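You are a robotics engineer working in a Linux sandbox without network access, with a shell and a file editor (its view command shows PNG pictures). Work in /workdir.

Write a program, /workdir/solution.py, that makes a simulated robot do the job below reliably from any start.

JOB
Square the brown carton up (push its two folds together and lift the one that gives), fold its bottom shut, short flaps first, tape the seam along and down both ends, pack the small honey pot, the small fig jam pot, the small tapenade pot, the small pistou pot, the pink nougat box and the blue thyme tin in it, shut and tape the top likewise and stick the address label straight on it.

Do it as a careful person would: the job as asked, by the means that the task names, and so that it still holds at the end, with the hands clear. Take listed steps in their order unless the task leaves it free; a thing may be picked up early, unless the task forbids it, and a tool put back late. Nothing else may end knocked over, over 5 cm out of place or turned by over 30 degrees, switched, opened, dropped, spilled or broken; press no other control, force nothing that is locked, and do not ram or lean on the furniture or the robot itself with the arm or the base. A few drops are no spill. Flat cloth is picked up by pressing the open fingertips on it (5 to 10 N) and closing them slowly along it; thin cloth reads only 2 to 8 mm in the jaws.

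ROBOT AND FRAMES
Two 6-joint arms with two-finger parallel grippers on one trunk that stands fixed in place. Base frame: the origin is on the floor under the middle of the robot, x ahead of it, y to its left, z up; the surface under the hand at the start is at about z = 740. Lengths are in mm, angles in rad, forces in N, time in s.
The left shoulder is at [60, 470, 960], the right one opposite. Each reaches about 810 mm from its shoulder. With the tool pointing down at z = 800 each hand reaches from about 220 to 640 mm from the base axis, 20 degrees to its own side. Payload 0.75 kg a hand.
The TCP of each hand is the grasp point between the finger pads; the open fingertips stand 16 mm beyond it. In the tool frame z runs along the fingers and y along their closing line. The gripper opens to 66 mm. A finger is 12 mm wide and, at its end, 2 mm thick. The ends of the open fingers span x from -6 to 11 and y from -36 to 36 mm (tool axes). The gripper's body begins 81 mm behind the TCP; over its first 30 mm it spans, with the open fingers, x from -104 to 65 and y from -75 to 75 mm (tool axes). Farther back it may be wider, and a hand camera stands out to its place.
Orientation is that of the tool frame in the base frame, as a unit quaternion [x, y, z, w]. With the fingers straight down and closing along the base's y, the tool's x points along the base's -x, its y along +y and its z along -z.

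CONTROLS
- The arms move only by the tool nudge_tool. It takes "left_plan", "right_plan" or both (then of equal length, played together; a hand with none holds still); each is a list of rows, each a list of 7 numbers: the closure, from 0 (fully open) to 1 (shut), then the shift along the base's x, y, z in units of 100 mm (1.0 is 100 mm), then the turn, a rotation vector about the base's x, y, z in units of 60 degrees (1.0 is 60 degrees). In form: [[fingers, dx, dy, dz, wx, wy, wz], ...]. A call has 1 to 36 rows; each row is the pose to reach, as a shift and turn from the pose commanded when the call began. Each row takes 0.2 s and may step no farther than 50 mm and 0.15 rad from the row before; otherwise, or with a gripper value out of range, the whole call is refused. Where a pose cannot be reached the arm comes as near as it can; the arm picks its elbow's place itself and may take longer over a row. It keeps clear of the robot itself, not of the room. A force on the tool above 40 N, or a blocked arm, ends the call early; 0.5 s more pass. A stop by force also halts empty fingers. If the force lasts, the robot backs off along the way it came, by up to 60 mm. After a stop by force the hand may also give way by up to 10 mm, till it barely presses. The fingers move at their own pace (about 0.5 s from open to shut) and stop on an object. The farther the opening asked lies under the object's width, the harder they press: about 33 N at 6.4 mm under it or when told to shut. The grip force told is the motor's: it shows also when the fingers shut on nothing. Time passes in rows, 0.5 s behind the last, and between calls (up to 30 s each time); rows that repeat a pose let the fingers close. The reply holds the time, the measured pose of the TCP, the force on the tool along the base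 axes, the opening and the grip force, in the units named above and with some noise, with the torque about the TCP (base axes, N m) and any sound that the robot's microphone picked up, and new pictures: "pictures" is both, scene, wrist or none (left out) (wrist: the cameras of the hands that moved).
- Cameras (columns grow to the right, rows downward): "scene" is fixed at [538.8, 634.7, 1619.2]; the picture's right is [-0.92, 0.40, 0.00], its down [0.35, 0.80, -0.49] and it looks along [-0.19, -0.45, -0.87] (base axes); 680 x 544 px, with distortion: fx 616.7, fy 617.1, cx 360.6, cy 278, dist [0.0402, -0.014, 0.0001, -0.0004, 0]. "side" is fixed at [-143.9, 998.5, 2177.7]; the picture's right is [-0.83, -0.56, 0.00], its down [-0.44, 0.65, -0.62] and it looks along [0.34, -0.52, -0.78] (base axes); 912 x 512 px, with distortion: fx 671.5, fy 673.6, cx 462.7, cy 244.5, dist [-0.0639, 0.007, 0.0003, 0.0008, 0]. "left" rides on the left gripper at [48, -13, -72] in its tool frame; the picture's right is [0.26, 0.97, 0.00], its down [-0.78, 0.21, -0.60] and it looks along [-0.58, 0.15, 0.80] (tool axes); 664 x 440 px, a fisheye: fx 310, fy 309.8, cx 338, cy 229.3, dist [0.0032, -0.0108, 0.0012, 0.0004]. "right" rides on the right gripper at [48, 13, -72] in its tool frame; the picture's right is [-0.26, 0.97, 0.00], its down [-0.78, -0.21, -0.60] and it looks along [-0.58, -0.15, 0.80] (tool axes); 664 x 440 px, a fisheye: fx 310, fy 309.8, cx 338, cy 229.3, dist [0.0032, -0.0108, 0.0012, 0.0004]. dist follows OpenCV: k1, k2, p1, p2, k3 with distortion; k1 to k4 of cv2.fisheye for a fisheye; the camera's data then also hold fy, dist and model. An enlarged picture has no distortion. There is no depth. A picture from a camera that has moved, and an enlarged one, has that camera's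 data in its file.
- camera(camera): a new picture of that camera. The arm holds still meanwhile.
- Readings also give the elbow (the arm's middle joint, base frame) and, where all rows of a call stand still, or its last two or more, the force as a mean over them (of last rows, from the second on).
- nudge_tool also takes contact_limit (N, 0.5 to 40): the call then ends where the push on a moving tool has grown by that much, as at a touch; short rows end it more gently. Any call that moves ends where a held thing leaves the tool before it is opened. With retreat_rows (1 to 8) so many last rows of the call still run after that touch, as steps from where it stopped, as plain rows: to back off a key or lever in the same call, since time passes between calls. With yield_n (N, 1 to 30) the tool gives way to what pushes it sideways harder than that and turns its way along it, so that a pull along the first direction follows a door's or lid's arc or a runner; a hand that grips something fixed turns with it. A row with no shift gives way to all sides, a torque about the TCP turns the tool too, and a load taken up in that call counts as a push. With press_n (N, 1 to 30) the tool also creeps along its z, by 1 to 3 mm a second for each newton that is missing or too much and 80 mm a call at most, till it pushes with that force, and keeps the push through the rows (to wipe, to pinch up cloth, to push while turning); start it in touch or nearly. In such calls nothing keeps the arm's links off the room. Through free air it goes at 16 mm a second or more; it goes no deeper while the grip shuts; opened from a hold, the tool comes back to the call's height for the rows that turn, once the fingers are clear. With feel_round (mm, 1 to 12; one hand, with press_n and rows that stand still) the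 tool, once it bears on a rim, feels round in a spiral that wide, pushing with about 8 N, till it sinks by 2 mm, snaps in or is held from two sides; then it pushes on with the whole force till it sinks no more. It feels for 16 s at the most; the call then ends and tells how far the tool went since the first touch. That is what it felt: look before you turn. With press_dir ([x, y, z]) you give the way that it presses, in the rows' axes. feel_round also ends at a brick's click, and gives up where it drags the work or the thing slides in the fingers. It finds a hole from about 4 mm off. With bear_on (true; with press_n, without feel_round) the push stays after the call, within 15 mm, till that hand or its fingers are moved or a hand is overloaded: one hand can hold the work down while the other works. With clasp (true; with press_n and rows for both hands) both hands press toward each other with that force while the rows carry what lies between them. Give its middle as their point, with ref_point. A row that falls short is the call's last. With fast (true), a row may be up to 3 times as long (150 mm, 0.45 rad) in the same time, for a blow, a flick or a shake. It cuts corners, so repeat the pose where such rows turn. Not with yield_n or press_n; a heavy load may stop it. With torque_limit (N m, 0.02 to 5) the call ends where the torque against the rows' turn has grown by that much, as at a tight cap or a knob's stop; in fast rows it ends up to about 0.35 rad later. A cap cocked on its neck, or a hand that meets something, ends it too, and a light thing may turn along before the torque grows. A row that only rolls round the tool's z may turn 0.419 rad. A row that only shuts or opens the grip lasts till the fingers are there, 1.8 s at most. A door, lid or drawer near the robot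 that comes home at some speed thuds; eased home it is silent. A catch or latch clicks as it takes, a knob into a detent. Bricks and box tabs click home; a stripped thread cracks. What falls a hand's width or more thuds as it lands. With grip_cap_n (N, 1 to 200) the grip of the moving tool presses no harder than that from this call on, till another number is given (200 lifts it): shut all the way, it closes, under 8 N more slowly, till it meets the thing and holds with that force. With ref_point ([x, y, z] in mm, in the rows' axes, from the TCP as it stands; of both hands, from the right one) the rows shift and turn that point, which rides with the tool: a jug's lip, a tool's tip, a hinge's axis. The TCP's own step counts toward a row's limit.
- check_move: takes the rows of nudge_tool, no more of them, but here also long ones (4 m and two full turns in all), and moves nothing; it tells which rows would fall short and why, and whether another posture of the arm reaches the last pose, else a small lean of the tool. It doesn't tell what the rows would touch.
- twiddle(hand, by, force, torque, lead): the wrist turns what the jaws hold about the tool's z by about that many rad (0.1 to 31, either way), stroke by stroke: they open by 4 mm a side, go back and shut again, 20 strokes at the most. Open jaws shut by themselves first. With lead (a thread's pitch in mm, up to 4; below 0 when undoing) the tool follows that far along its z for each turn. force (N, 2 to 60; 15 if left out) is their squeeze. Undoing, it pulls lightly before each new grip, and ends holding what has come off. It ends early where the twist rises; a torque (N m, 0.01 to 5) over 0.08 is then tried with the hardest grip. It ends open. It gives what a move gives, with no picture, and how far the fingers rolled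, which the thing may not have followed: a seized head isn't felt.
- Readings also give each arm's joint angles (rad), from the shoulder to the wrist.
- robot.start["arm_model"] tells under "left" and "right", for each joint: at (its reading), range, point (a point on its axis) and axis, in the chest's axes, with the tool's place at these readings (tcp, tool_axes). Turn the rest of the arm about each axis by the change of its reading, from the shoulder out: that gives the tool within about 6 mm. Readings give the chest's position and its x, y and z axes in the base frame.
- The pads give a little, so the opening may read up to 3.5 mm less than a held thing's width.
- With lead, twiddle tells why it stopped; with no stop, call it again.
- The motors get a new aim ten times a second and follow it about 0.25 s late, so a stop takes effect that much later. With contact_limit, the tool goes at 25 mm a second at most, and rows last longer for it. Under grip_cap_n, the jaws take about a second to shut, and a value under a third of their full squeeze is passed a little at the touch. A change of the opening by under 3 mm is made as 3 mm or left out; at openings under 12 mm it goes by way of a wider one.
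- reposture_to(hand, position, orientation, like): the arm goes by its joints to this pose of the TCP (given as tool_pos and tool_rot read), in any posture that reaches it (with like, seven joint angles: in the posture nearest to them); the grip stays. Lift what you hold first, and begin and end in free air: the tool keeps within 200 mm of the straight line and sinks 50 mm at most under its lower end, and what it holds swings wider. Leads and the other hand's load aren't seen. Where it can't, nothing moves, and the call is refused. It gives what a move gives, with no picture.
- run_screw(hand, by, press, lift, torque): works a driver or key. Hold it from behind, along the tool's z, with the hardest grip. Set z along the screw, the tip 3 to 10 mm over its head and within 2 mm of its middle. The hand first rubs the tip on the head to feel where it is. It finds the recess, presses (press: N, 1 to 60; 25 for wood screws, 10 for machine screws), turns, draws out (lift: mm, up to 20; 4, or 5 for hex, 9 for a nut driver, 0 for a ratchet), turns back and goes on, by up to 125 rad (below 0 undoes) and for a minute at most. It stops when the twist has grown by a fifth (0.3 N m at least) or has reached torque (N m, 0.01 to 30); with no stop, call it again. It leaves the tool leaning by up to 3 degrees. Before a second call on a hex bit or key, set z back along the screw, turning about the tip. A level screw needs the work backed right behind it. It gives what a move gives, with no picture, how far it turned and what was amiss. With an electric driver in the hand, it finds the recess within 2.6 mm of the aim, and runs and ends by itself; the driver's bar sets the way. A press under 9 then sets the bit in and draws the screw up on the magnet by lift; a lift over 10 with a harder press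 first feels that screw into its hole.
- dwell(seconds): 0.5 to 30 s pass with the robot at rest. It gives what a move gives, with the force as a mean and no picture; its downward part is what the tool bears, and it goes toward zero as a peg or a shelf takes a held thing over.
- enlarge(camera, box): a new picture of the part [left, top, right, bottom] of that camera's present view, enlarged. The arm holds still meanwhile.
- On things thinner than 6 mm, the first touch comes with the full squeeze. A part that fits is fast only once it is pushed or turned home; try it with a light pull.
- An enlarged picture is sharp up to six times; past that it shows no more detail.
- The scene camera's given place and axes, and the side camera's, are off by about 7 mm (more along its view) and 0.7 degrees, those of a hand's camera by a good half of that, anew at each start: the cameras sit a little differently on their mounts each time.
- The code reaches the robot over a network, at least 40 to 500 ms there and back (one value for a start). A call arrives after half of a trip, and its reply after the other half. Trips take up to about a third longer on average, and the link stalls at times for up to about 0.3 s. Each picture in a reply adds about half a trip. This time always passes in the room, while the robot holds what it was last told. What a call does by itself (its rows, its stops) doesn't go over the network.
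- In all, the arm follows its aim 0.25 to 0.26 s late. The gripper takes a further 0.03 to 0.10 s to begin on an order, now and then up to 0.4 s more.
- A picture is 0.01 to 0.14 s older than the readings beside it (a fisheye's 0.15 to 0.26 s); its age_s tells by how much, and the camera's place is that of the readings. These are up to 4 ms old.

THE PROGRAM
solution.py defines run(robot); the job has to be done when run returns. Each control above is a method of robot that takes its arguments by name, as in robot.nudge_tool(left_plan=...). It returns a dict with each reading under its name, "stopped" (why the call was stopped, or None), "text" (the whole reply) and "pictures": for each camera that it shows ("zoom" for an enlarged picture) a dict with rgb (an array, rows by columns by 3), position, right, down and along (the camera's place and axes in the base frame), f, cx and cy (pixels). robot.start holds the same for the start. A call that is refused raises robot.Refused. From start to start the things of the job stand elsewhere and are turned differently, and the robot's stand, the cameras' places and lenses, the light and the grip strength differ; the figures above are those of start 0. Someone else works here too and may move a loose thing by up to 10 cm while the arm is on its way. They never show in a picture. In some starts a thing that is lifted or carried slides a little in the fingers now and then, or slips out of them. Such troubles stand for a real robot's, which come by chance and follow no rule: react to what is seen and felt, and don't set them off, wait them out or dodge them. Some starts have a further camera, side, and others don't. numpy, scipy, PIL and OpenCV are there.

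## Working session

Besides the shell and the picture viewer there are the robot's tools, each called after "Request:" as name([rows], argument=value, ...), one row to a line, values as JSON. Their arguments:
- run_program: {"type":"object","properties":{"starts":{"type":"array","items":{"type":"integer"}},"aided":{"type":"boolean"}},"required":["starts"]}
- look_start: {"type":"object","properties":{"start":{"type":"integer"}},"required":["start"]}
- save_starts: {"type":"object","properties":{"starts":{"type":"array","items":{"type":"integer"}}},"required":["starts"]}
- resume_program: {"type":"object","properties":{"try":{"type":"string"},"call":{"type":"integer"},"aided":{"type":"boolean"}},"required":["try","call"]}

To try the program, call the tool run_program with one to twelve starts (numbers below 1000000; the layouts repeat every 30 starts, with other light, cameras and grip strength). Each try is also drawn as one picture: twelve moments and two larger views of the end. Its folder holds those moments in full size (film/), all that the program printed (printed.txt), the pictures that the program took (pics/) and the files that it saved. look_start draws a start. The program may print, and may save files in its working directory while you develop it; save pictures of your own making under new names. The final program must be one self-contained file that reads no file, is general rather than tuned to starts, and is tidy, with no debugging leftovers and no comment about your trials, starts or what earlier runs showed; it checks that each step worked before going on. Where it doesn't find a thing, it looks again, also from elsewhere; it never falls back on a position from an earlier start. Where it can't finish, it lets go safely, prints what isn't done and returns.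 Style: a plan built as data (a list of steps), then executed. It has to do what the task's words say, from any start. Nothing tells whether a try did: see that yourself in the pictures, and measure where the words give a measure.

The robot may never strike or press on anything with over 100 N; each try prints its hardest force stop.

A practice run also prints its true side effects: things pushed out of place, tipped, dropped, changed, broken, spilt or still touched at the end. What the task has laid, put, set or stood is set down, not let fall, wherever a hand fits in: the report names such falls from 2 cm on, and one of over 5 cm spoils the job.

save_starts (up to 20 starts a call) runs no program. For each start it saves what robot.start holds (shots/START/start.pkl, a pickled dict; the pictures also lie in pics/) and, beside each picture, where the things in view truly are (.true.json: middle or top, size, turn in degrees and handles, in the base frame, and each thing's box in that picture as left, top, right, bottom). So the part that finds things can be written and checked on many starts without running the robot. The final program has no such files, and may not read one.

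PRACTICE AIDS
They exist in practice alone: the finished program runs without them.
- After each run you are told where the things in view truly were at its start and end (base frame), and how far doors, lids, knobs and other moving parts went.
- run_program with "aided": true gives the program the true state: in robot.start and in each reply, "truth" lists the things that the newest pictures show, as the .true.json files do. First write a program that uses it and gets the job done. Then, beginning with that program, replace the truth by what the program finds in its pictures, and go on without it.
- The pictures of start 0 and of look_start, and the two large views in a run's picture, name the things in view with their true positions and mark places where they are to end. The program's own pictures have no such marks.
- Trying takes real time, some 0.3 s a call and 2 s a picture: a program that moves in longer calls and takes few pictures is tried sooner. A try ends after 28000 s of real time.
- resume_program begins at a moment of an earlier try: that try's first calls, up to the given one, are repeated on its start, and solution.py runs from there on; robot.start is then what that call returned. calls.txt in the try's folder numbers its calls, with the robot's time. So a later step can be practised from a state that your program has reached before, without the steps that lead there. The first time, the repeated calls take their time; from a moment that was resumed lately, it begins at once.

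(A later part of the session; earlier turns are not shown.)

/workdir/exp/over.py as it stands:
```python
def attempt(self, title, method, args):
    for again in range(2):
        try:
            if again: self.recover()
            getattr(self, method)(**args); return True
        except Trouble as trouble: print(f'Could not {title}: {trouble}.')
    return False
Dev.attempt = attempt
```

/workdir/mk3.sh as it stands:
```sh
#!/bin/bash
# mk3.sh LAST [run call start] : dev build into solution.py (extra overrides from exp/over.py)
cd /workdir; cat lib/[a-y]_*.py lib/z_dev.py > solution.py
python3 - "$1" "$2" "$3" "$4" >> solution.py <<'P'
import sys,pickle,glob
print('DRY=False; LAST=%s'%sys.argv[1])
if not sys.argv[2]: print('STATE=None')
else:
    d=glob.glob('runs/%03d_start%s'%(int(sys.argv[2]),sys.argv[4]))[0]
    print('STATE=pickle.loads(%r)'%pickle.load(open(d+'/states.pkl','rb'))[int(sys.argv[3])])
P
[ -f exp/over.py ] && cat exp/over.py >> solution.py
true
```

```bash
cd /workdir && grep -n "0009" lib/e_view.py && ls exp/ && cat t149.py
```

```text
287:        if name in PALE and (own_colour(name, sample(view.rgb, uv[3])).mean() < .2 or np.percentile(steps, 20) < .0009 * norm(vec(*contrast))):
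body.py
drop.py
drop_views.py
e1.py
e10.py
e11.py
e12.py
e13.py
e14.py
e15.py
e16.py
e17.py
e18.py
e19.py
e2.py
e20.py
e21.py
e22.py
e23.py
e24.py
e25.py
e26.py
e27.py
e28.py
e29.py
e3.py
e30.py
e31.py
e32.py
e33.py
e34.py
e4.py
e5.py
e6.py
e7.py
e8.py
e9.py
h.py
h2.py
h3.py
head92.py
over.py
over_last.py
probe.py
stops.py
t.py
var.py

from vv import *
Vs=views(138,12007,lambda m:any(a[0]=='good' and a[1]=='honey pot' for a in m.get('asked',[]))); out=[]
for v in Vs:
    m=v.m; g=m['gauge']; p=rot(Z,g[2])@V(499,408,790)+V(*g[:2],0); a=[a for a in m['asked'] if a[1]=='honey pot'][0]
    uv=v.project(p[None])[0]; x,y=np.round(uv).astype(int); im=cv2.copyMakeBorder(bgr(v,False),60,60,60,60,0)[y+20:y+100,x+20:x+100]
    top=sample(v.rgb,v.project(p+20*RING)); h,s,val=hsv(top)
    print(v.n,I(a[2]),a[3],'dist %.0f'%norm(p-v.camera[0]),'lid',I(np.median(top,0)),'hue %.0f sat %.2f'%(np.median(h),np.median(s)),'label',I(np.median(sample(v.rgb,v.project(p+8*RING)),0)),'own %.2f'%own_colour('honey pot',top).mean(),place_good(v,*a[1:]),place_good(v,'honey pot',V(*p[:2],0),20,BOARD))
    if im.shape[:2]==(80,80): out.append(cv2.resize(im,None,fx=3,fy=3,interpolation=cv2.INTER_CUBIC))
show(out[:12],6)
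```

```bash
cd /workdir && export OMP_NUM_THREADS=1 && sed -i '287s/\.0009/.0004/' lib/e_view.py && sed -n 235,310p lib/e_view.py && python3 t149.py
```

```text
    size = GOODS[name]
    corners = POT_SKIN if size is POT else np.array([*product((-.5, .5), repeat=3)]) * size

    def like(rgb):
        return np.maximum(own_colour(name, rgb), white(rgb))

    def fit(attitude, turn):
        def edges(x):
            return contour((view.camera[0] - frame(x, 0)[0]) @ rot(Z, x[2]), corners @ attitude.T + height * Z)

        height = foot + abs(attitude[2]) @ size / 2
        share, found = match_edges(view, edges, like, vec(*place[:2], turn), (span, span, 0), 7)
        points, _, out = moved(edges(found), found)
        coloured = own_colour(name, sample(view.rgb, view.project(points - 2.5 * out))).mean() > .2
        return share * (coloured or span <= 30), vec(*found[:2], height), rot(Z, found[2]) @ attitude

    share, *pose = max((fit(attitude, turn) for attitude in attitudes for turn in range(0, 180, 180 if size is POT and attitude is EYE3 else 15)),
                       key=lambda option: option[0])
    return pose if share > .62 else None


def place_burnt(view, name, place, span, foot):
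    """The place of one of the goods that stands upright, in light that burns its top out."""
    pose = place_body(view, name, place, span, foot, [EYE3], burnt)
    if pose is None:
        return None
    top = sample(view.rgb[..., :2].min(-1), view.project(pose[0] + GOODS[name] * Z / 2 + 18 * RING))
    return vec(*pose[0][:2], heading(pose[1][:, 0])) if (top > 238).mean() > (.75 if span > 50 else .3) else None


def place_good(view, name, place, span, foot):
    """The place of one of the goods that stands at this height; a pot has no heading."""
    size, half, contrast = GOODS[name], LID_LABEL.get(name, (18.5, 10.5)), LID_CONTRAST[name]
    x, y = size[:2] / 2
    rim, edge = np.stack([RING * 23.7, RING]) if size is POT else rectangle(x, y, 0, 5)[[0, 2]], rectangle(*half, 0, 3)[[0, 2]]
    edge = edge[:, edge[1, :, int(size is POT)] != 0]

    def top(u, v):
        return np.hypot(u, v) - 23 if size is POT else np.maximum(abs(u) - x, abs(v) - y) + 1

    def end_step(origin, axes):
        """The lesser step in colour at the two ends of a lid's label; the label on a pot's side has none."""
        points = np.array([[[(end * u, v, 0) for v in range(-6, 7, 2)] for end in (-1, 1)] for u in (16.5, 21.3)])
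        label, ground = colours(sample(view.rgb, view.project(origin + points @ axes.T))) @ unit(contrast)
        return np.median(ground - label, 1).min()

    def judge(score, found):
        """The correlation, marked down unless a rim lies all round, the label is white, and the top's colour begins at its edges."""
        origin, axes = frame(found, foot + size[2])
        uv = [view.project(origin + (points + d * out) @ axes.T) for points, out in (rim, edge) for d in (-3.3, 3.3)]
        inside, outside, label, ground = (colours(sample(view.rgb, p)) for p in uv)
        tint, steps, agreement = np.median(label, 0), (ground - label) @ unit(contrast), unit(ground - label + 1e-6) @ unit(contrast)
        if name in PALE and (own_colour(name, sample(view.rgb, uv[3])).mean() < .2 or np.percentile(steps, 20) < .0004 * norm(vec(*contrast))):
            return 0
        if size is POT and end_step(origin, axes) < .13 * np.median(steps):
            return 0
        return score * (ramp(np.percentile(norm(inside - outside), 25), .04, .12) * ramp(np.percentile(agreement, 20), .5, .94)
                        * ramp(abs(tint[0] - .07), .33, .21) * ramp(abs(tint[1] - .2), .45, .3) * ramp(sample(view.free, uv[0]).mean(), .5, .8))

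    fits = find_labels(view, vec(*place[:2], 0), foot + size[2], (span, span, 90), half, top, contrast, 2 + span // 50)
    score, found = max((judge(*fit), fit[1]) for fit in fits)
    if score < (.38 if span > 50 else .3):
        found = place_burnt(view, name, place, span, foot) if name in PALE else None
    return None if found is None else vec(*found[:2], wrap(found[2], 180) * (size is not POT))


def place_fallen(view, name, place, span, foot, lid):
    """The middle and the axes of one of the goods that may lie any way up. On its side, a pot's top is its lighter end,
    and the top of the others is taken to face toward lid."""
    size, place = GOODS[name], vec(*place[:2], 0)
    ball = contour(view.camera[0] - place, 24 * RING[::3] @ aim(view.camera[0] - place - foot * Z, X + Y).T + (foot + 20) * Z)
    for _ in range(1 + span // 100):
        rough = search(view, ball, lambda rgb: own_colour(name, rgb), place, (span, span, 0), 10)
        if pose := place_body(view, name, rough, 40, foot, [EYE3, rot(Y, 90), rot(X, 90)][:2 if size is POT else 3], paper):
            break
        view.hide(view.covered([box((-30, -30, 0), (30, 30, 40), *frame(rough, foot))]))
65 [430,410,0] 200 dist 439 lid [248,234,205] hue 42 sat 0.18 label [250,244,229] own 1.00 [499.2 410.5  -0. ] [499.6 410.7  -0. ]
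68 [430,410,0] 200 dist 475 lid [216,204,175] hue 42 sat 0.19 label [219,212,197] own 1.00 [498.4 411.1  -0. ] [498.5 410.7  -0. ]
71 [430,410,0] 200 dist 492 lid [253,243,214] hue 45 sat 0.16 label [254,251,236] own 1.00 None [498.8 411.6  -0. ]
74 [430,410,0] 200 dist 584 lid [253,241,211] hue 43 sat 0.17 label [255,250,235] own 1.00 [498.4 411.9  -0. ] [497.9 411.8  -0. ]
77 [430,410,0] 200 dist 605 lid [238,229,194] hue 44 sat 0.19 label [244,236,220] own 1.00 None None
80 [430,410,0] 200 dist 492 lid [251,235,204] hue 42 sat 0.19 label [253,244,228] own 1.00 [498.6 411.1  -0. ] [498.5 411.3  -0. ]
83 [430,410,0] 200 dist 589 lid [223,215,190] hue 45 sat 0.15 label [227,221,207] own 1.00 None None
96 [403,354,2] 200 dist 454 lid [241,229,202] hue 42 sat 0.17 label [242,236,222] own 1.00 [498.1 411.3  -0. ] [498.5 411.3  -0. ]
99 [403,354,2] 200 dist 465 lid [254,249,214] hue 53 sat 0.16 label [254,254,242] own 1.00 [498.6 410.4  -0. ] [499.  410.4  -0. ]
102 [403,354,2] 200 dist 528 lid [248,237,209] hue 44 sat 0.16 label [250,244,229] own 1.00 None [497.9 411.8  -0. ]
105 [403,354,2] 200 dist 593 lid [253,242,212] hue 44 sat 0.16 label [255,252,237] own 1.00 [498.1 411.8  -0. ] [497.9 412.1  -0. ]
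108 [403,354,2] 200 dist 582 lid [244,234,198] hue 44 sat 0.19 label [249,242,226] own 1.00 [498.1 410.4  -0. ] [497.9 410.4  -0. ]
111 [403,354,2] 200 dist 481 lid [239,225,195] hue 42 sat 0.19 label [241,233,217] own 1.00 [498.1 411.3  -0. ] [497.9 411.3  -0. ]
115 [403,354,2] 200 dist 626 lid [242,235,208] hue 48 sat 0.14 label [247,240,225] own 1.00 None None
```

```bash
cd /workdir && export OMP_NUM_THREADS=1 && rm -f exp/over.py && ./mk3.sh 99 && timeout 400 python3 dry3.py 0 4 | tail -20; cat lib/[a-y]_*.py > solution.py && cp solution.py old/solution140.py && cp -r lib old/lib140 && python3 -c "import ast;ast.parse(open('solution.py').read())" && wc solution.py && diff old/solution137.py solution.py
```

```text
sim 959 s, cpu 29 s
9 r card 2 0:-1 4:-1 #136 
15 l tapenade pot 1 4:6 #230 
19 l board 2 0:2 4:2 #311 
20 l board 2 0:8 4:8 #332 
23 l LIMIT 2 0:0 4:0 #360 [[33,47,41,17,81,32],[33,47,48,17,75,30]]
27 r card 2 0:-6 4:-6 #431 
29 r feeder 2 0:-1 4:-1 #482 
  2143  14977 113228 solution.py
1018c1018
<         if name in PALE and (own_colour(name, sample(view.rgb, uv[3])).mean() < .2 or np.percentile(steps, 20) < .0009 * norm(vec(*contrast))):
---
>         if name in PALE and (own_colour(name, sample(view.rgb, uv[3])).mean() < .2 or np.percentile(steps, 20) < .0004 * norm(vec(*contrast))):
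1083a1084,1091
> def tape_edges(view, carton, line, reach):
>     """For each point of a line on the carton, how clearly both edges of a strip of tape show, if that lies up to reach mm beside it."""
>     uv = view.project(carton.middle + (np.array(line)[:, None] + np.outer(np.arange(-28 - reach, 29 + reach), Y)) @ carton.axes.T)
>     image, free = cv2.blur(colours(sample(view.rgb, uv))[..., :2], (5, 1)), sample(view.free, uv)
>     step = (image[:, 8:] - image[:, :-8]) * (free[:, 8:] * free[:, :-8])[..., None]
>     return np.sqrt(np.maximum(-(step[:, :-48] * step[:, 48:]).sum(-1), 0))
> 
> 
1085c1093,1096
<     """How far the carton's top lies to the left of its expected place, by its right edge; 0 if that is not seen."""
---
>     """How far the carton's top lies to the left of its expected place, by the tape on it or else by its right edge; 0 if neither is seen."""
>     strip = np.median(tape_edges(view, carton, [vec(x, 0, RIM + 2) for x in range(-70, 61, 10)], 36), 0)
>     if strip.max() > .08:
>         return np.average(np.arange(-36, 37), weights=np.maximum(strip - .8 * strip.max(), 0))
1102,1105c1113
<     uv = view.project(carton.middle + (np.array(line)[:, None] + np.outer(np.arange(-47, 48), Y)) @ carton.axes.T)
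<     image, free = cv2.blur(colours(sample(view.rgb, uv))[..., :2], (5, 1)), sample(view.free, uv)
<     step = (image[:, 8:] - image[:, :-8]) * (free[:, 8:] * free[:, :-8])[..., None]
<     edges = np.sqrt(np.maximum(-(step[:, :-48] * step[:, 48:]).sum(-1), 0))
---
>     edges = tape_edges(view, carton, line, 19)
```

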